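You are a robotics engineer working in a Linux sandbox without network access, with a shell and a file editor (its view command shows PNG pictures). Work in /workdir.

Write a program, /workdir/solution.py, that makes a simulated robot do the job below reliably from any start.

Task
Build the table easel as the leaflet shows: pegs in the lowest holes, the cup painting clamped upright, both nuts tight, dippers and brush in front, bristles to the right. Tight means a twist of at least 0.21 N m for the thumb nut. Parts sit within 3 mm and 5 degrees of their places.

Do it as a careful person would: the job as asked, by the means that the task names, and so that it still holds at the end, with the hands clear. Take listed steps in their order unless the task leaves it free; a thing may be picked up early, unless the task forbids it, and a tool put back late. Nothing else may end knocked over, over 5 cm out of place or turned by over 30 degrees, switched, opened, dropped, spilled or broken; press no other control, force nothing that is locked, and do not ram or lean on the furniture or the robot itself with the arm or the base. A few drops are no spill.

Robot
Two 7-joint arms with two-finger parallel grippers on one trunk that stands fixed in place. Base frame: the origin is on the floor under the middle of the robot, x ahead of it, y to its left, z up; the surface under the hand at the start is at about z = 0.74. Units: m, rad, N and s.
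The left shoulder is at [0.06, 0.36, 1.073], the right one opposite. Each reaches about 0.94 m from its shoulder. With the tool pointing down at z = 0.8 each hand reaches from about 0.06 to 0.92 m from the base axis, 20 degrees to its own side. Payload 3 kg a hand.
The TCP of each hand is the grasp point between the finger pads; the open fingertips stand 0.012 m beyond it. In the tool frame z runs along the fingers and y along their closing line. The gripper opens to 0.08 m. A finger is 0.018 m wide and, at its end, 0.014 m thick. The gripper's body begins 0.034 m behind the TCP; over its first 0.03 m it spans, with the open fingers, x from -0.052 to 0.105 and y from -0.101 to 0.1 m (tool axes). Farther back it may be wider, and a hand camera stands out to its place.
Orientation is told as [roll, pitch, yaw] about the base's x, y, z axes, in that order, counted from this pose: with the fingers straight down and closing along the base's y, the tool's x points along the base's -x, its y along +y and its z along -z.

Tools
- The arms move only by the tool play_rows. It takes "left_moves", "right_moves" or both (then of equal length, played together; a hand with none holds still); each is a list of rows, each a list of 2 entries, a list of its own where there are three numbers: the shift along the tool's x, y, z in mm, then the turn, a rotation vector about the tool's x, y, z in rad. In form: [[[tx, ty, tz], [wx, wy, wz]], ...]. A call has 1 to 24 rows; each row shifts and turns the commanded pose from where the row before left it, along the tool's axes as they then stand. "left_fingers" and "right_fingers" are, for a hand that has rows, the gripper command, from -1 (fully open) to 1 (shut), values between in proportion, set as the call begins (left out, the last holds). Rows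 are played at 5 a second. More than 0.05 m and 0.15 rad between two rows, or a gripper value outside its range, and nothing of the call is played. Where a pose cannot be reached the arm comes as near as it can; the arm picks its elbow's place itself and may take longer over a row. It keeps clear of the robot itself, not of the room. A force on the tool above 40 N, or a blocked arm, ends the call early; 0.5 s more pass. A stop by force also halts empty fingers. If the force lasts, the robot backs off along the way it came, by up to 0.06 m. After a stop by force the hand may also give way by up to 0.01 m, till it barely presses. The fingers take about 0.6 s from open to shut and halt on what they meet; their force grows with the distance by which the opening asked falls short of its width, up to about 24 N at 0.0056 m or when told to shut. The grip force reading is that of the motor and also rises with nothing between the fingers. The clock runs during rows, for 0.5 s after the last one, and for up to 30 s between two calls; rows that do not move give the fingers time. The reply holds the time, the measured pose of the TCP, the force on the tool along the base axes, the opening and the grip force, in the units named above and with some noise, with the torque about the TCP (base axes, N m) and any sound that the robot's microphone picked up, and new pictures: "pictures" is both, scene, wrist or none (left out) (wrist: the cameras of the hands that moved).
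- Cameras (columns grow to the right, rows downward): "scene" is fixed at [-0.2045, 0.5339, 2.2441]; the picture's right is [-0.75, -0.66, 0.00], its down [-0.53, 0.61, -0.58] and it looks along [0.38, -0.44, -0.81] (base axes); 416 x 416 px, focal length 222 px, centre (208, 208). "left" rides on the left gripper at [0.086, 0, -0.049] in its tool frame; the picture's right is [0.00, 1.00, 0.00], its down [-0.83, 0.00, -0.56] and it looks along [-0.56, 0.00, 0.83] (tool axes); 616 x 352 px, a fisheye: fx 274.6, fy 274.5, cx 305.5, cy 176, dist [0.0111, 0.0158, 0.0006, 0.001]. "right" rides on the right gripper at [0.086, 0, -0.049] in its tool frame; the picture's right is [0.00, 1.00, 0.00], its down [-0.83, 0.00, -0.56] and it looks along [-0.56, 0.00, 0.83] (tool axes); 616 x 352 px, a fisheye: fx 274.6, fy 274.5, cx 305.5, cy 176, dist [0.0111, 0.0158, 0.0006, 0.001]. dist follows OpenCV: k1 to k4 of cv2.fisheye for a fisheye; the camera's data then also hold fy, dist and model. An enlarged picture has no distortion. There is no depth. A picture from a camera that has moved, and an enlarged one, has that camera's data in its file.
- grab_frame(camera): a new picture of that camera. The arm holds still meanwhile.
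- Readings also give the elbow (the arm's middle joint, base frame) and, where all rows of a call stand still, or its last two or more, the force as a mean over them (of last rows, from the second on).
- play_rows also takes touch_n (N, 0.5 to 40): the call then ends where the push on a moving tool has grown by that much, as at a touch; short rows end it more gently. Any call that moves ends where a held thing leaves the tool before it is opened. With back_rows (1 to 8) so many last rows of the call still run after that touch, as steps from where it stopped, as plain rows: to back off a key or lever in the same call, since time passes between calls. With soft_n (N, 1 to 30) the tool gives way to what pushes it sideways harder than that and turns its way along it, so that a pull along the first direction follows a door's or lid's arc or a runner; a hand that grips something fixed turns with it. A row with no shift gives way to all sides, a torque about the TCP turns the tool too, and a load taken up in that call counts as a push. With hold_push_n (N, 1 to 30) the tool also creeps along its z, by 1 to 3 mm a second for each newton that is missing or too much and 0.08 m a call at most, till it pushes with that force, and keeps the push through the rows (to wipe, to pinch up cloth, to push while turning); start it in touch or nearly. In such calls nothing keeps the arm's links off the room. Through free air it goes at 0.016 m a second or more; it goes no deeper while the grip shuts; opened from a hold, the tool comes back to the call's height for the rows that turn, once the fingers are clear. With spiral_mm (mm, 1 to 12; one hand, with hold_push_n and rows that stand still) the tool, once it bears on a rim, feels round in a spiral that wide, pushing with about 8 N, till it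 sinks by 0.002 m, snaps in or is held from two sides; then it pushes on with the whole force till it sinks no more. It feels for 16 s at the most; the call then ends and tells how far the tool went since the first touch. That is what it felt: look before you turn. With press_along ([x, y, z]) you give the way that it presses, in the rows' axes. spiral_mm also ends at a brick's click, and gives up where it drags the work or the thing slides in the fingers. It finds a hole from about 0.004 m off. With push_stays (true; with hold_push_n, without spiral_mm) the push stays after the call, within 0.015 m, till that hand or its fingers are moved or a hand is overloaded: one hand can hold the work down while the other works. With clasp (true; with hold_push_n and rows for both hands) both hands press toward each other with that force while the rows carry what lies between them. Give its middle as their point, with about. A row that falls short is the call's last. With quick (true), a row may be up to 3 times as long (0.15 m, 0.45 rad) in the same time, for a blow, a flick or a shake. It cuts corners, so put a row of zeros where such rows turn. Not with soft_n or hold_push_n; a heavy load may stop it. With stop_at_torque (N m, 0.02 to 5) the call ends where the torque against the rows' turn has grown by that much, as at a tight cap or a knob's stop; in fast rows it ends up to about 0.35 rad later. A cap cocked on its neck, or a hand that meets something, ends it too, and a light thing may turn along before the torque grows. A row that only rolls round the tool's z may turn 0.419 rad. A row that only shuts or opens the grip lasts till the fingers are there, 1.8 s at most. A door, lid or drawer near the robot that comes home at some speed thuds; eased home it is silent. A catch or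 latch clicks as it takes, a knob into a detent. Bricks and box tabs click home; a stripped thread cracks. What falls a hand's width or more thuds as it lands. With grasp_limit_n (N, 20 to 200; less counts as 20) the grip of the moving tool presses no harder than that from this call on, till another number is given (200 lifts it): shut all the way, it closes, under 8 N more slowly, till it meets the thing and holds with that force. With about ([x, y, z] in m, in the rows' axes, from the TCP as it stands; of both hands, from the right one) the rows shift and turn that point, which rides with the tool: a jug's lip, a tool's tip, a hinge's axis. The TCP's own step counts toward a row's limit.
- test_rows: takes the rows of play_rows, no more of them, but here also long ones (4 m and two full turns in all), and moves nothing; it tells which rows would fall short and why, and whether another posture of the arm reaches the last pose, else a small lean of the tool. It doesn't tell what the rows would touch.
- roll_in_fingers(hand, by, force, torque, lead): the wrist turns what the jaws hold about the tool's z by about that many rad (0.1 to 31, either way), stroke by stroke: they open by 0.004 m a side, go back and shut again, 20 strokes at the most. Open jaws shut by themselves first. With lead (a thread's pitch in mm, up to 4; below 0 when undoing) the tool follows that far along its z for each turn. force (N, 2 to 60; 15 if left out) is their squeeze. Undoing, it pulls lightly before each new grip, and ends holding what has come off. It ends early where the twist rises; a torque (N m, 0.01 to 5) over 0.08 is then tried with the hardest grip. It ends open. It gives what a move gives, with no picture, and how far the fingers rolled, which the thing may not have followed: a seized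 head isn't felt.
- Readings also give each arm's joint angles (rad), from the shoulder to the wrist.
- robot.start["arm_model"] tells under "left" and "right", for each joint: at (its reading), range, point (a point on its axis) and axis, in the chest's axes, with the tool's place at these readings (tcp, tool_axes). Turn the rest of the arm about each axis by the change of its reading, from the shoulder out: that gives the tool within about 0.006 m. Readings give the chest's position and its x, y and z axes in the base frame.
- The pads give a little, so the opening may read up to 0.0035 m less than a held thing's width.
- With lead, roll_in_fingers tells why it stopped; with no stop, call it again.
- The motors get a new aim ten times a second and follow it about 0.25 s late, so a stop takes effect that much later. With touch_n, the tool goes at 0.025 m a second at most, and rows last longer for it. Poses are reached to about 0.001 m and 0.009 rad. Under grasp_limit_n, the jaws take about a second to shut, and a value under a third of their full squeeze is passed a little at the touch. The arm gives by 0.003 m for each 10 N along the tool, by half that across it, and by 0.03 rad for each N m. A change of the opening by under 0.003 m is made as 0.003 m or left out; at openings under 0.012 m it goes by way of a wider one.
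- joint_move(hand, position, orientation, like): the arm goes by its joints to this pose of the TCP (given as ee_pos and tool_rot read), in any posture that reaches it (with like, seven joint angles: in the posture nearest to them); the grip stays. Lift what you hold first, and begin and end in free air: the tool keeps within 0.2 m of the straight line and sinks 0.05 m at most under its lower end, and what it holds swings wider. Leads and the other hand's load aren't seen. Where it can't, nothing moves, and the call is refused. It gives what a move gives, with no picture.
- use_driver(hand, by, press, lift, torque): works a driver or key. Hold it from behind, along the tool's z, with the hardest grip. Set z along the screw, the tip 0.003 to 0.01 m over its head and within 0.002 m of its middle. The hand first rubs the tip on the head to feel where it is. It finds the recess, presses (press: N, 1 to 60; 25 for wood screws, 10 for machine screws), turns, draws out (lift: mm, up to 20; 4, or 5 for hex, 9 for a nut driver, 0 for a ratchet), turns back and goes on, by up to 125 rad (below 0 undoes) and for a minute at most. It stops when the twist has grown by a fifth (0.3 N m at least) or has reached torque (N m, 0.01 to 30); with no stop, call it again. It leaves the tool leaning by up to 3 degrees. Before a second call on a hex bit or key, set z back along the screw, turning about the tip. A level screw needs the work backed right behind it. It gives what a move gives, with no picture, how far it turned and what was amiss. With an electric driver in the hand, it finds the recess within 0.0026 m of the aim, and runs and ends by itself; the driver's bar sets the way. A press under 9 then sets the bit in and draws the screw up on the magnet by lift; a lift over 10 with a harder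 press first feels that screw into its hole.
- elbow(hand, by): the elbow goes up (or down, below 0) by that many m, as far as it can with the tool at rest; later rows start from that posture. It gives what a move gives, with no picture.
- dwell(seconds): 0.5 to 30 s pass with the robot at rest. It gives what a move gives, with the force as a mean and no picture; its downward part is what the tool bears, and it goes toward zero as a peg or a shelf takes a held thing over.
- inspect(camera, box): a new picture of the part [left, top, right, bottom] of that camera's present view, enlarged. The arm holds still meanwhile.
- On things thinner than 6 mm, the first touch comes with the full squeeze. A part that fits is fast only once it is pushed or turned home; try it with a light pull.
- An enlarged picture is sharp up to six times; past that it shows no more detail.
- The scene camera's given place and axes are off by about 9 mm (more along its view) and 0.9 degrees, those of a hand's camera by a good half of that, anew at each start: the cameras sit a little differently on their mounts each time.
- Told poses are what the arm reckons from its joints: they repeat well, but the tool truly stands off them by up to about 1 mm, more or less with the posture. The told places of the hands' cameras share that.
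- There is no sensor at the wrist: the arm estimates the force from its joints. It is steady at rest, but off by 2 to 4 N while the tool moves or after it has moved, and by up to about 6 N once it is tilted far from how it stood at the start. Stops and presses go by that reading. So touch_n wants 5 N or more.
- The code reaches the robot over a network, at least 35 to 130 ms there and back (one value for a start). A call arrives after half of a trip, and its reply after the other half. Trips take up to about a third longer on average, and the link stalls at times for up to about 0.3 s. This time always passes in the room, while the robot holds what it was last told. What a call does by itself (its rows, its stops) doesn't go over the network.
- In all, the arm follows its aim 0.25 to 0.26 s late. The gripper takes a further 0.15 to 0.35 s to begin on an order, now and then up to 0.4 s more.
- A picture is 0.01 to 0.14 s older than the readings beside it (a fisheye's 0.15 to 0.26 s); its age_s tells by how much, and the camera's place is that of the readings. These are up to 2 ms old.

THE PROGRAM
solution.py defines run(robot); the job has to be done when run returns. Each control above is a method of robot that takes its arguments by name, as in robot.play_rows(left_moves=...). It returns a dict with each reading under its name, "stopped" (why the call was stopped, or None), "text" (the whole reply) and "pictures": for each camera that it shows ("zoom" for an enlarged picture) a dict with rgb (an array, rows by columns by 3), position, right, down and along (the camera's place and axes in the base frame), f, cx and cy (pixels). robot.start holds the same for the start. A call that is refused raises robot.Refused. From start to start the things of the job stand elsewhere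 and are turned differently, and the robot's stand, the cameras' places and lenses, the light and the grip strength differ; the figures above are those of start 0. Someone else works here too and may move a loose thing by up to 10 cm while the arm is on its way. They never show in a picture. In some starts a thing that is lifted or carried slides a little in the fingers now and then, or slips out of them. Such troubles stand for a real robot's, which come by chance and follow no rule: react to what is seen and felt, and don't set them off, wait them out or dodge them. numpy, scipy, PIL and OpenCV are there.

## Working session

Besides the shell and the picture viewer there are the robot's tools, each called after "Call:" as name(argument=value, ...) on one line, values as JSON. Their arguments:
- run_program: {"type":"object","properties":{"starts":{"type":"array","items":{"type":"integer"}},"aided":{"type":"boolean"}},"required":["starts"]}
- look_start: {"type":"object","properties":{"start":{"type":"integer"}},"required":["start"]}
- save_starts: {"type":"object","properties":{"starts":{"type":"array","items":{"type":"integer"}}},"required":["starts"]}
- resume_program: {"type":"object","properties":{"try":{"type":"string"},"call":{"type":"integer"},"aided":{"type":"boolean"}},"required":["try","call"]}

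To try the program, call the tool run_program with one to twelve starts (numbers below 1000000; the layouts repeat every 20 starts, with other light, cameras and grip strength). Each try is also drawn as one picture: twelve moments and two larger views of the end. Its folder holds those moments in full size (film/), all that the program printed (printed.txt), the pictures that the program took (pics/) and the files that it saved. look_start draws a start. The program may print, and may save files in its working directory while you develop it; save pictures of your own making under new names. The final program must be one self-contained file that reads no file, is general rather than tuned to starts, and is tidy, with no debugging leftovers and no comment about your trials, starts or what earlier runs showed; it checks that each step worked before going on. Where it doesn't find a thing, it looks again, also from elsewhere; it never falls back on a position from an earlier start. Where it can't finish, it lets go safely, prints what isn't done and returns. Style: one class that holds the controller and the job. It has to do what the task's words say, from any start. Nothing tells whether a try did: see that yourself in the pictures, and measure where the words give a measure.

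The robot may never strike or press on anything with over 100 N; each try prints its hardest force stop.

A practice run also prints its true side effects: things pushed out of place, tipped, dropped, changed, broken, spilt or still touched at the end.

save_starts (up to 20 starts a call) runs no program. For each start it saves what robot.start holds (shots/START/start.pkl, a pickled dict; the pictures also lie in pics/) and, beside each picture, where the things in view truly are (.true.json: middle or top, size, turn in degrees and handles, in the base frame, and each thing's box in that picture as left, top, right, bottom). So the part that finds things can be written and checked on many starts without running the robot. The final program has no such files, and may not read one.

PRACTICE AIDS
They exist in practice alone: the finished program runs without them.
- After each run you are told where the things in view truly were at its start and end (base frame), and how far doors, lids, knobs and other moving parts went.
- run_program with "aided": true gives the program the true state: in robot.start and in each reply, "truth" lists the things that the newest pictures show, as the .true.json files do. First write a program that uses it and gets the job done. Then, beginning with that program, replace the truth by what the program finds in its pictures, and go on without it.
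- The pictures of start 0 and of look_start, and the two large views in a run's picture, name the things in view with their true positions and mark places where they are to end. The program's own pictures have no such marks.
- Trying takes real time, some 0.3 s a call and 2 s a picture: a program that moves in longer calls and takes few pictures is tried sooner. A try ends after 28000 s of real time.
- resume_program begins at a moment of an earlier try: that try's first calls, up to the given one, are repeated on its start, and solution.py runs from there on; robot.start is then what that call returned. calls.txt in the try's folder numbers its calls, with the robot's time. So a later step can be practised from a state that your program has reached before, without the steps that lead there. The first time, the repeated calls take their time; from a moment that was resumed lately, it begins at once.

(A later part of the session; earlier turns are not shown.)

Call:
run_program(starts=[221,222,224,226,227,228,230,231,233,236,237,240])

```text
start 221: the program ran to its end; ended at 1119 s after 605 calls; force stops 0; side effects: none; picture: runs/060_start221/film.png
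truly, at the start (base frame, m): easel foot middle [0.748, -0.046, 0.771], turned 25.0 degrees; easel upright middle [0.91, 0.336, 0.877], turned -95.0 degrees; ledge peg middle [0.788, -0.215, 0.768], turned -95.0 degrees; thick washer middle [0.776, -0.345, 0.763], turned -95.0 degrees; small steel dipper middle [0.692, -0.337, 0.767], turned -95.0 degrees; easel upright middle [0.901, 0.237, 0.877], turned -95.0 degrees; ledge peg middle [0.783, -0.275, 0.768], turned -95.0 degrees; thick washer middle [0.771, -0.404, 0.763], turned -95.0 degrees; small steel dipper middle [0.686, -0.397, 0.767], turned -95.0 degrees; dark easel ledge middle [0.639, 0.301, 0.763], turned 94.0 degrees; small cup painting middle [0.863, -0.322, 0.817], turned -95.0 degrees; easel clamp bar middle [0.754, 0.33, 0.761], turned 75.0 degrees; easel head rail middle [0.837, 0.277, 0.758], turned -95.0 degrees; black study brush middle [0.615, -0.291, 0.768], turned -95.0 degrees; thumb nut middle [0.703, -0.208, 0.76], turned -95.0 degrees; thumb nut middle [0.697, -0.268, 0.76], turned -95.0 degrees
truly, at the end (base frame, m): easel foot middle [0.679, 0.006, 0.771], turned -66.0 degrees; easel upright middle [0.67, 0.112, 0.877], turned -66.0 degrees; ledge peg middle [0.745, -0.074, 0.801], turned -65.0 degrees; thick washer middle [0.751, -0.072, 0.984], turned -66.0 degrees; small steel dipper middle [0.692, -0.337, 0.767], turned -95.0 degrees; easel upright middle [0.752, -0.071, 0.877], turned -66.0 degrees; ledge peg middle [0.663, 0.109, 0.801], turned -66.0 degrees; thick washer middle [0.609, 0.093, 0.783], turned -46.0 degrees; small steel dipper middle [0.686, -0.397, 0.767], turned -95.0 degrees; dark easel ledge middle [0.701, 0.016, 0.818], turned -66.0 degrees; small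 cup painting middle [0.695, 0.013, 0.876], turned -66.0 degrees; easel clamp bar middle [0.703, 0.017, 0.943], turned -66.0 degrees; easel head rail middle [0.71, 0.02, 0.977], turned -66.0 degrees; black study brush middle [0.615, -0.291, 0.768], turned -95.0 degrees; thumb nut middle [0.751, -0.071, 0.995], turned 175.0 degrees; thumb nut middle [0.697, -0.268, 0.76], turned -95.0 degrees
[400] !!! Trying again: the left washer is not where it was put.
[437] !!! Trying again: the left washer was not found.
[463] !!! Trying again: the left washer was not found.
[489] !!! Trying again: the left washer was not found.
[517] !!! Trying again: the left washer was not found.
[541] !!! Trying again: the left washer was not found.
[573] !!! Trying again: the left washer was not found.
[603] !!! Giving up: the left washer was not found. Not done: the check of the left washer, the left nut, the tightening of the right nut, the tightening of the left nut, the right dipper, the left dipper, the brush, the check of the painting.

start 222: the program ran to its end; ended at 1188 s after 516 calls; force stops 0; side effects: none; picture: runs/060_start222/film.png
truly, at the start (base frame, m): easel foot middle [0.795, -0.076, 0.771], turned 82.0 degrees; easel upright middle [0.884, 0.305, 0.877], turned -90.0 degrees; ledge peg middle [0.812, -0.255, 0.768], turned -90.0 degrees; thick washer middle [0.811, -0.385, 0.763], turned -90.0 degrees; small steel dipper middle [0.737, -0.365, 0.767], turned 15.0 degrees; easel upright middle [0.885, 0.205, 0.877], turned -90.0 degrees; ledge peg middle [0.812, -0.315, 0.768], turned -90.0 degrees; thick washer middle [0.812, -0.445, 0.763], turned -90.0 degrees; small steel dipper middle [0.727, -0.446, 0.767], turned -90.0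 degrees; dark easel ledge middle [0.594, 0.204, 0.761], turned -72.0 degrees; small cup painting middle [0.896, -0.355, 0.817], turned -90.0 degrees; easel clamp bar middle [0.746, 0.24, 0.761], turned -90.0 degrees; easel head rail middle [0.817, 0.24, 0.758], turned -90.0 degrees; black study brush middle [0.646, -0.346, 0.768], turned -90.0 degrees; thumb nut middle [0.735, -0.272, 0.76], turned -169.0 degrees; thumb nut middle [0.726, -0.316, 0.76], turned -90.0 degrees
truly, at the end (base frame, m): easel foot middle [0.68, -0.045, 0.771], turned -74.0 degrees; easel upright middle [0.686, 0.06, 0.878], turned -74.0 degrees; ledge peg middle [0.733, -0.134, 0.801], turned -75.0 degrees; thick washer middle [0.739, -0.132, 0.984], turned -60.0 degrees; small steel dipper middle [0.641, -0.015, 0.773], turned 31.0 degrees; easel upright middle [0.74, -0.132, 0.878], turned -74.0 degrees; ledge peg middle [0.678, 0.058, 0.8], turned -74.0 degrees; thick washer middle [0.684, 0.06, 0.984], turned -60.0 degrees; small steel dipper middle [0.662, -0.092, 0.773], turned -74.0 degrees; dark easel ledge middle [0.703, -0.039, 0.818], turned -74.0 degrees; small cup painting middle [0.696, -0.04, 0.876], turned -74.0 degrees; easel clamp bar middle [0.704, -0.038, 0.943], turned -74.0 degrees; easel head rail middle [0.711, -0.036, 0.977], turned -74.0 degrees; black study brush middle [0.615, -0.062, 0.79], turned -74.0 degrees; thumb nut middle [0.685, 0.06, 0.994], turned -177.0 degrees; thumb nut middle [0.739, -0.132, 0.994], turned -23.0 degrees
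[514] The easel is built.

start 224: the program ran to its end; ended at 1179 s after 521 calls; force stops 0; side effects: none; picture: runs/060_start224/film.png
truly, at the start (base frame, m): easel foot middle [0.674, 0.066, 0.771], turned -121.0 degrees; easel upright middle [0.88, 0.402, 0.877], turned -92.0 degrees; ledge peg middle [0.787, -0.156, 0.768], turned -92.0 degrees; thick washer middle [0.782, -0.286, 0.763], turned -92.0 degrees; small steel dipper middle [0.697, -0.283, 0.767], turned -92.0 degrees; easel upright middle [0.877, 0.302, 0.877], turned -92.0 degrees; ledge peg middle [0.785, -0.216, 0.768], turned -92.0 degrees; thick washer middle [0.78, -0.346, 0.763], turned -92.0 degrees; small steel dipper middle [0.695, -0.343, 0.767], turned -92.0 degrees; dark easel ledge middle [0.592, 0.395, 0.759], turned 88.0 degrees; small cup painting middle [0.868, -0.258, 0.817], turned -92.0 degrees; easel clamp bar middle [0.745, 0.381, 0.761], turned 90.0 degrees; easel head rail middle [0.811, 0.339, 0.758], turned -92.0 degrees; black study brush middle [0.619, -0.24, 0.768], turned -92.0 degrees; thumb nut middle [0.702, -0.153, 0.76], turned -92.0 degrees; thumb nut middle [0.7, -0.213, 0.76], turned -92.0 degrees
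truly, at the end (base frame, m): easel foot middle [0.664, 0.039, 0.771], turned -62.0 degrees; easel upright middle [0.648, 0.143, 0.877], turned 118.0 degrees; ledge peg middle [0.735, -0.037, 0.801], turned -61.0 degrees; thick washer middle [0.74, -0.034, 0.984], turned -93.0 degrees; small steel dipper middle [0.618, 0.06, 0.773], turned -34.0 degrees; easel upright middle [0.741, -0.034, 0.877], turned -62.0 degrees; ledge peg middle [0.641, 0.139, 0.8], turned -62.0 degrees; thick washer middle [0.648, 0.144, 0.984], turned -48.0 degrees; small steel dipper middle [0.655, -0.01, 0.773], turned -34.0 degrees; dark easel ledge middle [0.685, 0.05, 0.818], turned -62.0 degrees; small cup painting middle [0.679, 0.047, 0.876], turned -62.0 degrees; easel clamp bar middle [0.686, 0.051, 0.943], turned -62.0 degrees; easel head rail middle [0.694, 0.055, 0.977], turned -63.0 degrees; black study brush middle [0.605, 0.007, 0.79], turned -63.0 degrees; thumb nut middle [0.647, 0.143, 0.994], turned -76.0 degrees; thumb nut middle [0.74, -0.034, 0.994], turned -91.0 degrees
[518] The easel is built.

start 226: the program ran to its end; ended at 1220 s after 533 calls; force stops 0; side effects: none; picture: runs/060_start226/film.png
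truly, at the start (base frame, m): easel foot middle [0.735, -0.038, 0.771], turned 130.0 degrees; easel upright middle [0.894, 0.327, 0.877], turned -94.0 degrees; ledge peg middle [0.785, -0.228, 0.768], turned -94.0 degrees; thick washer middle [0.777, -0.357, 0.763], turned -94.0 degrees; small steel dipper middle [0.692, -0.352, 0.767], turned -94.0 degrees; easel upright middle [0.888, 0.227, 0.877], turned -94.0 degrees; ledge peg middle [0.782, -0.287, 0.768], turned -94.0 degrees; thick washer middle [0.773, -0.417, 0.763], turned -94.0 degrees; small steel dipper middle [0.674, -0.415, 0.767], turned -159.0 degrees; dark easel ledge middle [0.604, 0.324, 0.76], turned -90.0 degrees; small cup painting middle [0.863, -0.332, 0.817], turned -94.0 degrees; easel clamp bar middle [0.751, 0.27, 0.761], turned -94.0 degrees; easel head rail middle [0.823, 0.266, 0.758], turned -94.0 degrees; black study brush middle [0.614, -0.307, 0.768], turned -94.0 degrees; thumb nut middle [0.7, -0.222, 0.76], turned -94.0 degrees; thumb nut middle [0.696, -0.282, 0.76], turned -94.0 degrees
truly, at the end (base frame, m): easel foot middle [0.669, -0.009, 0.771], turned -63.0 degrees; easel upright middle [0.655, 0.096, 0.877], turned 116.0 degrees; ledge peg middle [0.739, -0.086, 0.801], turned -62.0 degrees; thick washer middle [0.744, -0.083, 0.984], turned -154.0 degrees; small steel dipper middle [0.625, 0.013, 0.773], turned -37.0 degrees; easel upright middle [0.745, -0.083, 0.877], turned -63.0 degrees; ledge peg middle [0.648, 0.092, 0.801], turned -63.0 degrees; thick washer middle [0.656, 0.096, 0.984], turned -40.0 degrees; small steel dipper middle [0.661, -0.059, 0.773], turned -87.0 degrees; dark easel ledge middle [0.691, 0.002, 0.818], turned -63.0 degrees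; small cup painting middle [0.685, 0.0, 0.876], turned -63.0 degrees; easel clamp bar middle [0.693, 0.003, 0.944], turned -63.0 degrees; easel head rail middle [0.7, 0.006, 0.977], turned -64.0 degrees; black study brush middle [0.61, -0.04, 0.79], turned -63.0 degrees; thumb nut middle [0.745, -0.083, 0.994], turned -92.0 degrees; thumb nut middle [0.655, 0.096, 0.994], turned -56.0 degrees
[531] The easel is built.

start 227: the program ran to its end; ended at 1195 s after 530 calls; force stops 0; side effects: none; picture: runs/060_start227/film.png
truly, at the start (base frame, m): easel foot middle [0.764, -0.029, 0.771], turned -88.0 degrees; easel upright middle [0.885, 0.37, 0.877], turned -90.0 degrees; ledge peg middle [0.811, -0.19, 0.768], turned -90.0 degrees; thick washer middle [0.81, -0.32, 0.763], turned -90.0 degrees; small steel dipper middle [0.725, -0.32, 0.767], turned -90.0 degrees; easel upright middle [0.885, 0.27, 0.877], turned -90.0 degrees; ledge peg middle [0.81, -0.25, 0.768], turned -90.0 degrees; thick washer middle [0.81, -0.38, 0.763], turned -90.0 degrees; small steel dipper middle [0.725, -0.38, 0.767], turned -90.0 degrees; dark easel ledge middle [0.615, 0.395, 0.763], turned 57.0 degrees; small cup painting middle [0.895, -0.29, 0.817], turned -90.0 degrees; easel clamp bar middle [0.747, 0.305, 0.761], turned -90.0 degrees; easel head rail middle [0.823, 0.453, 0.757], turned -79.0 degrees; black study brush middle [0.645, -0.28, 0.768], turned -90.0 degrees; thumb nut middle [0.725, -0.19, 0.76], turned -90.0 degrees; thumb nut middle [0.705, -0.267, 0.76], turned 149.0 degrees
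truly, at the end (base frame, m): easel foot middle [0.683, 0.02, 0.771], turned -75.0 degrees; easel upright middle [0.691, 0.126, 0.877], turned -75.0 degrees; ledge peg middle [0.735, -0.07, 0.801], turned -75.0 degrees; thick washer middle [0.742, -0.068, 0.984], turned -48.0 degrees; small steel dipper middle [0.644, 0.051, 0.773], turned -75.0 degrees; easel upright middle [0.742, -0.068, 0.877], turned -75.0 degrees; ledge peg middle [0.683, 0.123, 0.8], turned -74.0 degrees; thick washer middle [0.691, 0.126, 0.984], turned -41.0 degrees; small steel dipper middle [0.665, -0.026, 0.773], turned -76.0 degrees; dark easel ledge middle [0.706, 0.027, 0.818], turned -75.0 degrees; small cup painting middle [0.701, 0.025, 0.876], turned -75.0 degrees; easel clamp bar middle [0.708, 0.027, 0.944], turned -75.0 degrees; easel head rail middle [0.716, 0.03, 0.977], turned -76.0 degrees; black study brush middle [0.617, 0.003, 0.79], turned -75.0 degrees; thumb nut middle [0.742, -0.068, 0.994], turned -123.0 degrees; thumb nut middle [0.69, 0.126, 0.994], turned -160.0 degrees
[527] The easel is built.

start 228: the program ran to its end; ended at 1232 s after 547 calls; force stops 0; side effects: none; picture: runs/060_start228/film.png
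truly, at the start (base frame, m): easel foot middle [0.662, 0.032, 0.771], turned 131.0 degrees; easel upright middle [0.877, 0.406, 0.877], turned -90.0 degrees; ledge peg middle [0.804, -0.154, 0.768], turned -90.0 degrees; thick washer middle [0.804, -0.284, 0.763], turned -90.0 degrees; small steel dipper middle [0.719, -0.285, 0.767], turned -90.0 degrees; easel upright middle [0.877, 0.306, 0.877], turned -90.0 degrees; ledge peg middle [0.804, -0.214, 0.768], turned -90.0 degrees; thick washer middle [0.804, -0.344, 0.763], turned -90.0 degrees; small steel dipper middle [0.717, -0.361, 0.767], turned -22.0 degrees; dark easel ledge middle [0.651, 0.34, 0.763], turned -90.0 degrees; small cup painting middle [0.889, -0.254, 0.817], turned -90.0 degrees; easel clamp bar middle [0.739, 0.34, 0.761], turned -90.0 degrees; easel head rail middle [0.81, 0.341, 0.758], turned -90.0 degrees; black study brush middle [0.639, -0.245, 0.768], turned -90.0 degrees; thumb nut middle [0.718, -0.155, 0.76], turned -90.0 degrees; thumb nut middle [0.706, -0.222, 0.76], turned 29.0 degrees
truly, at the end (base frame, m): easel foot middle [0.677, 0.037, 0.771], turned -59.0 degrees; easel upright middle [0.655, 0.141, 0.877], turned 121.0 degrees; ledge peg middle [0.752, -0.034, 0.801], turned -59.0 degrees; thick washer middle [0.758, -0.031, 0.984], turned -76.0 degrees; small steel dipper middle [0.631, 0.056, 0.773], turned -89.0 degrees; easel upright middle [0.758, -0.031, 0.877], turned -59.0 degrees; ledge peg middle [0.648, 0.137, 0.8], turned -59.0 degrees; thick washer middle [0.654, 0.141, 0.984], turned -44.0 degrees; small steel dipper middle [0.673, -0.012, 0.773], turned 39.0 degrees; dark easel ledge middle [0.698, 0.05, 0.818], turned -59.0 degrees; small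 cup painting middle [0.694, 0.046, 0.876], turned -59.0 degrees; easel clamp bar middle [0.699, 0.051, 0.944], turned -59.0 degrees; easel head rail middle [0.706, 0.055, 0.977], turned -59.0 degrees; black study brush middle [0.621, 0.001, 0.79], turned -59.0 degrees; thumb nut middle [0.758, -0.031, 0.994], turned -86.0 degrees; thumb nut middle [0.655, 0.141, 0.994], turned 76.0 degrees
[233] !!! Trying again: the painting stopped 10 mm short.
[544] The easel is built.

start 230: the program ran to its end; ended at 1232 s after 535 calls; force stops 0; side effects: none; picture: runs/060_start230/film.png
truly, at the start (base frame, m): easel foot middle [0.676, -0.013, 0.771], turned 13.0 degrees; easel upright middle [0.893, 0.382, 0.877], turned -94.0 degrees; ledge peg middle [0.775, -0.171, 0.768], turned -94.0 degrees; thick washer middle [0.764, -0.301, 0.763], turned -94.0 degrees; small steel dipper middle [0.68, -0.294, 0.767], turned -94.0 degrees; easel upright middle [0.885, 0.282, 0.877], turned -94.0 degrees; ledge peg middle [0.77, -0.231, 0.768], turned -94.0 degrees; thick washer middle [0.76, -0.36, 0.763], turned -94.0 degrees; small steel dipper middle [0.675, -0.354, 0.767], turned -94.0 degrees; dark easel ledge middle [0.662, 0.299, 0.763], turned 76.0 degrees; small cup painting middle [0.851, -0.277, 0.817], turned -94.0 degrees; easel clamp bar middle [0.75, 0.328, 0.761], turned -94.0 degrees; easel head rail middle [0.821, 0.322, 0.758], turned -94.0 degrees; black study brush middle [0.603, -0.248, 0.768], turned -94.0 degrees; thumb nut middle [0.672, -0.165, 0.76], turned -2.0 degrees; thumb nut middle [0.685, -0.224, 0.76], turned -94.0 degrees
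truly, at the end (base frame, m): easel foot middle [0.664, 0.03, 0.771], turned -65.0 degrees; easel upright middle [0.654, 0.136, 0.877], turned 114.0 degrees; ledge peg middle [0.731, -0.05, 0.801], turned -64.0 degrees; thick washer middle [0.736, -0.046, 0.984], turned -170.0 degrees; small steel dipper middle [0.62, 0.054, 0.773], turned -114.0 degrees; easel upright middle [0.737, -0.046, 0.877], turned -66.0 degrees; ledge peg middle [0.646, 0.132, 0.8], turned -66.0 degrees; thick washer middle [0.654, 0.136, 0.984], turned -21.0 degrees; small steel dipper middle [0.653, -0.019, 0.773], turned -114.0 degrees; dark easel ledge middle [0.686, 0.041, 0.818], turned -65.0 degrees; small cup painting middle [0.682, 0.038, 0.876], turned -65.0 degrees; easel clamp bar middle [0.687, 0.041, 0.944], turned -65.0 degrees; easel head rail middle [0.695, 0.045, 0.977], turned 114.0 degrees; black study brush middle [0.603, 0.002, 0.79], turned -66.0 degrees; thumb nut middle [0.737, -0.047, 0.994], turned -3.0 degrees; thumb nut middle [0.654, 0.135, 0.994], turned -83.0 degrees
[532] The easel is built.

start 231: the program ran to its end; ended at 307 s after 145 calls; force stops 0; side effects: none; picture: runs/060_start231/film.png
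truly, at the start (base frame, m): easel foot middle [0.793, -0.036, 0.771], turned -1.0 degrees; easel upright middle [0.88, 0.397, 0.877], turned -90.0 degrees; ledge peg middle [0.808, -0.164, 0.768], turned -90.0 degrees; thick washer middle [0.808, -0.294, 0.763], turned -90.0 degrees; small steel dipper middle [0.723, -0.294, 0.767], turned -90.0 degrees; easel upright middle [0.88, 0.297, 0.877], turned -90.0 degrees; ledge peg middle [0.808, -0.224, 0.768], turned -90.0 degrees; thick washer middle [0.808, -0.354, 0.763], turned -90.0 degrees; small steel dipper middle [0.723, -0.354, 0.767], turned -90.0 degrees; dark easel ledge middle [0.647, 0.254, 0.763], turned 9.0 degrees; small cup painting middle [0.893, -0.263, 0.817], turned -90.0 degrees; easel clamp bar middle [0.74, 0.454, 0.761], turned -89.0 degrees; easel head rail middle [0.813, 0.331, 0.758], turned -90.0 degrees; black study brush middle [0.643, -0.254, 0.768], turned -90.0 degrees; thumb nut middle [0.706, -0.156, 0.76], turned 26.0 degrees; thumb nut middle [0.718, -0.241, 0.76], turned -99.0 degrees
truly, at the end (base frame, m): easel foot middle [0.677, 0.027, 0.771], turned -60.0 degrees; easel upright middle [0.908, 0.392, 0.792], turned -94.0 degrees; ledge peg middle [0.808, -0.164, 0.768], turned -90.0 degrees; thick washer middle [0.808, -0.294, 0.763], turned -90.0 degrees; small steel dipper middle [0.723, -0.294, 0.767], turned -90.0 degrees; easel upright middle [0.757, -0.042, 0.877], turned -60.0 degrees; ledge peg middle [0.808, -0.224, 0.768], turned -90.0 degrees; thick washer middle [0.808, -0.354, 0.763], turned -90.0 degrees; small steel dipper middle [0.723, -0.354, 0.767], turned -90.0 degrees; dark easel ledge middle [0.647, 0.254, 0.763], turned 9.0 degrees; small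 cup painting middle [0.893, -0.263, 0.817], turned -90.0 degrees; easel clamp bar middle [0.74, 0.454, 0.761], turned -89.0 degrees; easel head rail middle [0.809, 0.331, 0.758], turned -88.0 degrees; black study brush middle [0.643, -0.254, 0.768], turned -90.0 degrees; thumb nut middle [0.706, -0.156, 0.76], turned 26.0 degrees; thumb nut middle [0.718, -0.241, 0.76], turned -99.0 degrees
[100] !!! Trying again: the left hand did not get there (it fell short).
[102] !!! Trying again: the left hand did not get there (it fell short).
[104] !!! Trying again: the left hand did not get there (it fell short).
[105] !!! Trying again: the left hand did not get there (it fell short).
[107] !!! Trying again: the left upright slipped out of the fingers.
[120] !!! Trying again: no hand can bring the left upright to its seat.
[130] !!! Trying again: no hand can bring the left upright to its seat.
[143] !!! Giving up: the left upright is not where it was. Not done: the left upright, the right peg, the left peg, the ledge, the painting, the clamp, the rail, the right washer, the left washer, the right nut, the check of the left washer, the left nut, the tightening of the right nut, the tightening of the left nut, the right dipper, the left dipper, the brush, the check of the painting.

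start 233: the program ran to its end; ended at 1283 s after 553 calls; force stops 0; side effects: none; picture: runs/060_start233/film.png
truly, at the start (base frame, m): easel foot middle [0.793, 0.029, 0.771], turned 178.0 degrees; easel upright middle [0.875, 0.382, 0.877], turned -91.0 degrees; ledge peg middle [0.795, -0.177, 0.768], turned -91.0 degrees; thick washer middle [0.793, -0.307, 0.763], turned -91.0 degrees; small steel dipper middle [0.721, -0.312, 0.767], turned 96.0 degrees; easel upright middle [0.874, 0.282, 0.877], turned -91.0 degrees; ledge peg middle [0.794, -0.237, 0.768], turned -91.0 degrees; thick washer middle [0.792, -0.367, 0.763], turned -91.0 degrees; small steel dipper middle [0.707, -0.366, 0.767], turned -91.0 degrees; dark easel ledge middle [0.648, 0.319, 0.763], turned -91.0 degrees; small cup painting middle [0.878, -0.278, 0.817], turned -91.0 degrees; easel clamp bar middle [0.72, 0.344, 0.761], turned 86.0 degrees; easel head rail middle [0.807, 0.318, 0.758], turned -91.0 degrees; black study brush middle [0.628, -0.266, 0.768], turned -91.0 degrees; thumb nut middle [0.719, -0.162, 0.76], turned -60.0 degrees; thumb nut middle [0.709, -0.236, 0.76], turned -91.0 degrees
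truly, at the end (base frame, m): easel foot middle [0.672, 0.036, 0.771], turned -76.0 degrees; easel upright middle [0.681, 0.141, 0.877], turned -76.0 degrees; ledge peg middle [0.723, -0.054, 0.801], turned -76.0 degrees; thick washer middle [0.729, -0.052, 0.984], turned -62.0 degrees; small steel dipper middle [0.633, 0.068, 0.773], turned 80.0 degrees; easel upright middle [0.73, -0.052, 0.877], turned -76.0 degrees; ledge peg middle [0.673, 0.139, 0.8], turned -75.0 degrees; thick washer middle [0.681, 0.142, 0.984], turned 19.0 degrees; small steel dipper middle [0.653, -0.01, 0.773], turned -106.0 degrees; dark easel ledge middle [0.695, 0.042, 0.818], turned -76.0 degrees; small cup painting middle [0.69, 0.041, 0.876], turned -76.0 degrees; easel clamp bar middle [0.697, 0.043, 0.944], turned -76.0 degrees; easel head rail middle [0.705, 0.045, 0.977], turned -76.0 degrees; black study brush middle [0.607, 0.017, 0.79], turned -76.0 degrees; thumb nut middle [0.68, 0.141, 0.994], turned -68.0 degrees; thumb nut middle [0.73, -0.052, 0.994], turned -83.0 degrees
[551] The easel is built.

start 236: the program ran to its end; ended at 1230 s after 537 calls; force stops 0; side effects: none; picture: runs/060_start236/film.png
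truly, at the start (base frame, m): easel foot middle [0.696, -0.136, 0.771], turned -24.0 degrees; easel upright middle [0.894, 0.259, 0.877], turned -95.0 degrees; ledge peg middle [0.773, -0.293, 0.768], turned -95.0 degrees; thick washer middle [0.761, -0.422, 0.763], turned -95.0 degrees; small steel dipper middle [0.677, -0.415, 0.767], turned -95.0 degrees; easel upright middle [0.886, 0.159, 0.877], turned -95.0 degrees; ledge peg middle [0.768, -0.352, 0.768], turned -95.0 degrees; thick washer middle [0.756, -0.482, 0.763], turned -95.0 degrees; small steel dipper middle [0.672, -0.475, 0.767], turned -95.0 degrees; dark easel ledge middle [0.615, 0.301, 0.761], turned 87.0 degrees; small cup painting middle [0.849, -0.399, 0.817], turned -95.0 degrees; easel clamp bar middle [0.75, 0.273, 0.761], turned 81.0 degrees; easel head rail middle [0.822, 0.2, 0.758], turned -95.0 degrees; black study brush middle [0.6, -0.368, 0.768], turned -95.0 degrees; thumb nut middle [0.688, -0.285, 0.76], turned -95.0 degrees; thumb nut middle [0.683, -0.345, 0.76], turned -95.0 degrees
truly, at the end (base frame, m): easel foot middle [0.667, -0.009, 0.771], turned -95.0 degrees; easel upright middle [0.71, 0.087, 0.878], turned -95.0 degrees; ledge peg middle [0.686, -0.111, 0.801], turned -95.0 degrees; thick washer middle [0.692, -0.111, 0.984], turned -90.0 degrees; small steel dipper middle [0.64, 0.033, 0.773], turned -55.0 degrees; easel upright middle [0.693, -0.112, 0.878], turned -95.0 degrees; ledge peg middle [0.702, 0.088, 0.8], turned -93.0 degrees; thick washer middle [0.709, 0.088, 0.984], turned -51.0 degrees; small steel dipper middle [0.634, -0.048, 0.773], turned -131.0 degrees; dark easel ledge middle [0.691, -0.012, 0.818], turned -95.0 degrees; small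 cup painting middle [0.683, -0.01, 0.876], turned -95.0 degrees; easel clamp bar middle [0.692, -0.012, 0.943], turned -95.0 degrees; easel head rail middle [0.701, -0.012, 0.977], turned -95.0 degrees; black study brush middle [0.6, -0.005, 0.79], turned -95.0 degrees; thumb nut middle [0.709, 0.087, 0.994], turned -65.0 degrees; thumb nut middle [0.692, -0.112, 0.994], turned -82.0 degrees
[535] The easel is built.

start 237: the program ran to its end; ended at 1181 s after 530 calls; force stops 0; side effects: none; picture: runs/060_start237/film.png
truly, at the start (base frame, m): easel foot middle [0.676, -0.033, 0.771], turned -103.0 degrees; easel upright middle [0.888, 0.354, 0.877], turned -90.0 degrees; ledge peg middle [0.809, -0.206, 0.768], turned -90.0 degrees; thick washer middle [0.807, -0.336, 0.763], turned -90.0 degrees; small steel dipper middle [0.722, -0.335, 0.767], turned -90.0 degrees; easel upright middle [0.887, 0.254, 0.877], turned -90.0 degrees; ledge peg middle [0.809, -0.266, 0.768], turned -90.0 degrees; thick washer middle [0.807, -0.396, 0.763], turned -90.0 degrees; small steel dipper middle [0.723, -0.407, 0.767], turned -45.0 degrees; dark easel ledge middle [0.617, 0.318, 0.763], turned -116.0 degrees; small cup painting middle [0.893, -0.307, 0.817], turned -90.0 degrees; easel clamp bar middle [0.749, 0.29, 0.761], turned -90.0 degrees; easel head rail middle [0.82, 0.289, 0.758], turned -90.0 degrees; black study brush middle [0.643, -0.295, 0.768], turned -90.0 degrees; thumb nut middle [0.723, -0.205, 0.76], turned -90.0 degrees; thumb nut middle [0.723, -0.265, 0.76], turned -90.0 degrees
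truly, at the end (base frame, m): easel foot middle [0.681, 0.006, 0.771], turned -75.0 degrees; easel upright middle [0.689, 0.111, 0.877], turned -75.0 degrees; ledge peg middle [0.734, -0.084, 0.801], turned -75.0 degrees; thick washer middle [0.74, -0.082, 0.984], turned -60.0 degrees; small steel dipper middle [0.642, 0.037, 0.773], turned -75.0 degrees; easel upright middle [0.741, -0.082, 0.877], turned -75.0 degrees; ledge peg middle [0.681, 0.109, 0.8], turned -75.0 degrees; thick washer middle [0.688, 0.112, 0.984], turned -45.0 degrees; small steel dipper middle [0.663, -0.04, 0.773], turned -44.0 degrees; dark easel ledge middle [0.705, 0.012, 0.818], turned -75.0 degrees; small cup painting middle [0.7, 0.011, 0.876], turned -75.0 degrees; easel clamp bar middle [0.706, 0.013, 0.944], turned -75.0 degrees; easel head rail middle [0.714, 0.015, 0.977], turned -75.0 degrees; black study brush middle [0.616, -0.014, 0.79], turned -75.0 degrees; thumb nut middle [0.688, 0.111, 0.994], turned -101.0 degrees; thumb nut middle [0.74, -0.082, 0.994], turned -99.0 degrees
[390] !!! Trying again: the left washer seems to sit 4 mm off.
[528] The easel is built.

start 240: the program ran to its end; ended at 1251 s after 568 calls; force stops 0; side effects: none; picture: runs/060_start240/film.png
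truly, at the start (base frame, m): easel foot middle [0.7, 0.122, 0.771], turned -139.0 degrees; easel upright middle [0.878, 0.465, 0.877], turned -90.0 degrees; ledge peg middle [0.802, -0.095, 0.768], turned -90.0 degrees; thick washer middle [0.801, -0.225, 0.763], turned -90.0 degrees; small steel dipper middle [0.714, -0.233, 0.767], turned -11.0 degrees; easel upright middle [0.878, 0.365, 0.877], turned -90.0 degrees; ledge peg middle [0.802, -0.155, 0.768], turned -90.0 degrees; thick washer middle [0.801, -0.285, 0.763], turned -90.0 degrees; small steel dipper middle [0.716, -0.284, 0.767], turned -90.0 degrees; dark easel ledge middle [0.624, 0.485, 0.763], turned -106.0 degrees; small cup painting middle [0.886, -0.195, 0.817], turned -90.0 degrees; easel clamp bar middle [0.739, 0.401, 0.761], turned -90.0 degrees; easel head rail middle [0.811, 0.4, 0.758], turned -90.0 degrees; black study brush middle [0.636, -0.184, 0.768], turned -90.0 degrees; thumb nut middle [0.716, -0.094, 0.76], turned -90.0 degrees; thumb nut middle [0.716, -0.154, 0.76], turned -90.0 degrees
truly, at the end (base frame, m): easel foot middle [0.674, 0.096, 0.771], turned -60.0 degrees; easel upright middle [0.654, 0.2, 0.877], turned 120.0 degrees; ledge peg middle [0.749, 0.024, 0.801], turned -60.0 degrees; thick washer middle [0.755, 0.027, 0.984], turned -75.0 degrees; small steel dipper middle [0.628, 0.116, 0.773], turned -11.0 degrees; easel upright middle [0.755, 0.028, 0.877], turned -60.0 degrees; ledge peg middle [0.646, 0.196, 0.8], turned -59.0 degrees; thick washer middle [0.654, 0.2, 0.984], turned -74.0 degrees; small steel dipper middle [0.668, 0.047, 0.773], turned -122.0 degrees; dark easel ledge middle [0.695, 0.108, 0.818], turned -60.0 degrees; small cup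 painting middle [0.691, 0.106, 0.876], turned -60.0 degrees; easel clamp bar middle [0.697, 0.11, 0.944], turned -60.0 degrees; easel head rail middle [0.704, 0.114, 0.977], turned 120.0 degrees; black study brush middle [0.616, 0.062, 0.79], turned -59.0 degrees; thumb nut middle [0.653, 0.2, 0.994], turned -177.0 degrees; thumb nut middle [0.755, 0.028, 0.994], turned -89.0 degrees
[40] !!! Trying again: the foot is not where it was.
[476] !!! Trying again: the right dipper stopped 12 mm short.
[485] !!! Trying again: the right dipper slipped out of the fingers.
[565] The easel is built.
```

```bash
cd /workdir; awk '/STATE right upright/,/SEEK left upright/' runs/060_start231/log.txt | grep -v -E "head pan|gap" | cut -c1-330 | head -70
```

```text
[89] === STATE right upright robot time 180.0 real 373
[89] TAKE left upright left 1.8 [880.39 396.81 956.  ] [  0.   -40.     0.16] opening 40
[90]    went [(410, 404, 1123), (845, 397, 998)] left tcp [845. 397. 998.] tw 43 lean 0.03 elbow [ 302.  375. 1292.] side 1 q [-0.07  0.58  0.04  1.71  0.07  0.16 -0.11] t 183.3 dq 0.0
[91]    fingers left 80.0 80.0 0.1 F [ 2.6 -0.4  0.1]
[92]    fit v26 UPRIGHT share 0.66 score 0.64 n 333 change [ 0.47 -0.44 -0.01 -0.13 -0.53 -0.55]
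[92]    obs left upright [880.6  396.52 755.98] [-0.11 -0.42 -0.09]
[93]    play left {'left_fingers': 0.0} to [859.68 396.98 978.82] err [-0.28  0.22 -0.62] [-4.05 -2.86 -2.39] F [2.2 2.2 0.3] w 40.0
[94]    play left {'touch_n': 7} to [879.13 396.9  955.98] err [ 0.17 -0.2  -0.08] [-4.05 -2.86 -2.39] F [2.2 0.3 0. ] w 40.0
[95]    fingers left 0 24.0 34.9 F [2.3 0.2 0.1]
[96]    play left {} to [879.13 396.9  991.98] err [ 0.37 -0.1  -0.68] [-4.05 -2.86 -2.39] F [ 2.2  0.  -1.6] w 22.8
[96] PUT left upright
[99]    went [(720, 390, 1070), (657, 132, 1070)] left tcp [ 658.  132. 1007.] tw -99 lean 0.44 elbow [ 320.  310. 1264.] side 8 q [ 0.17  0.69  0.06  1.23  0.42  1.75 -2.42] t 200.7 dq 0.0
[100]    play left {} to [657.47 131.84 991.74] err [ 3.53  1.86 14.16] [-10.18  14.78  -0.8 ] F [ 3.6  0.9 28.6] w 23.0
[100] !!! Trying again: the left hand did not get there (it fell short).
[100] === STATE trouble robot time 202.2 real 396
[100] PUT left upright
[101]    went [(661, 134, 1006), (657, 132, 1007)] left tcp [ 657.  132. 1007.] tw -100 lean 0.44 elbow [ 320.  310. 1264.] side 9 q [ 0.17  0.69  0.07  1.24  0.42  1.74 -2.43] t 203.1 dq 0.01
[102]    play left {} to [657.47 131.84 991.74] err [ 3.13  0.16 14.36] [-1.54  3.78 -0.1 ] F [ 3.1  0.6 26.7] w 23.0
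[102] !!! Trying again: the left hand did not get there (it fell short).
[102] === STATE trouble robot time 204.5 real 401
[102] PUT left upright
[103]    went [(661, 132, 1006), (657, 132, 1007)] left tcp [ 658.  132. 1007.] tw -100 lean 0.44 elbow [ 321.  311. 1263.] side 10 q [ 0.16  0.69  0.07  1.23  0.42  1.74 -2.43] t 205.5 dq 0.01
[104]    play left {} to [657.47 131.84 991.74] err [ 2.33  1.66 14.36] [-6.35  9.76  3.79] F [ 2.5  0.8 27.6] w 23.0
[104] !!! Trying again: the left hand did not get there (it fell short).
[104] === STATE trouble robot time 206.9 real 407
[104] PUT left upright
[105] !!! Trying again: the left hand did not get there (it fell short).
[105] === STATE trouble robot time 208.6 real 410
[105] PUT left upright
[107]    fingers left 40 39.6 0.2 F [ 2.3 -0.1 -0.1]
[107] !!! Trying again: the left upright slipped out of the fingers.
[107] === STATE trouble robot time 215.6 real 420
[107] SEEK left upright [880.7  396.87 816.98] [ 0.02 -0.42 -0.2 ]
```

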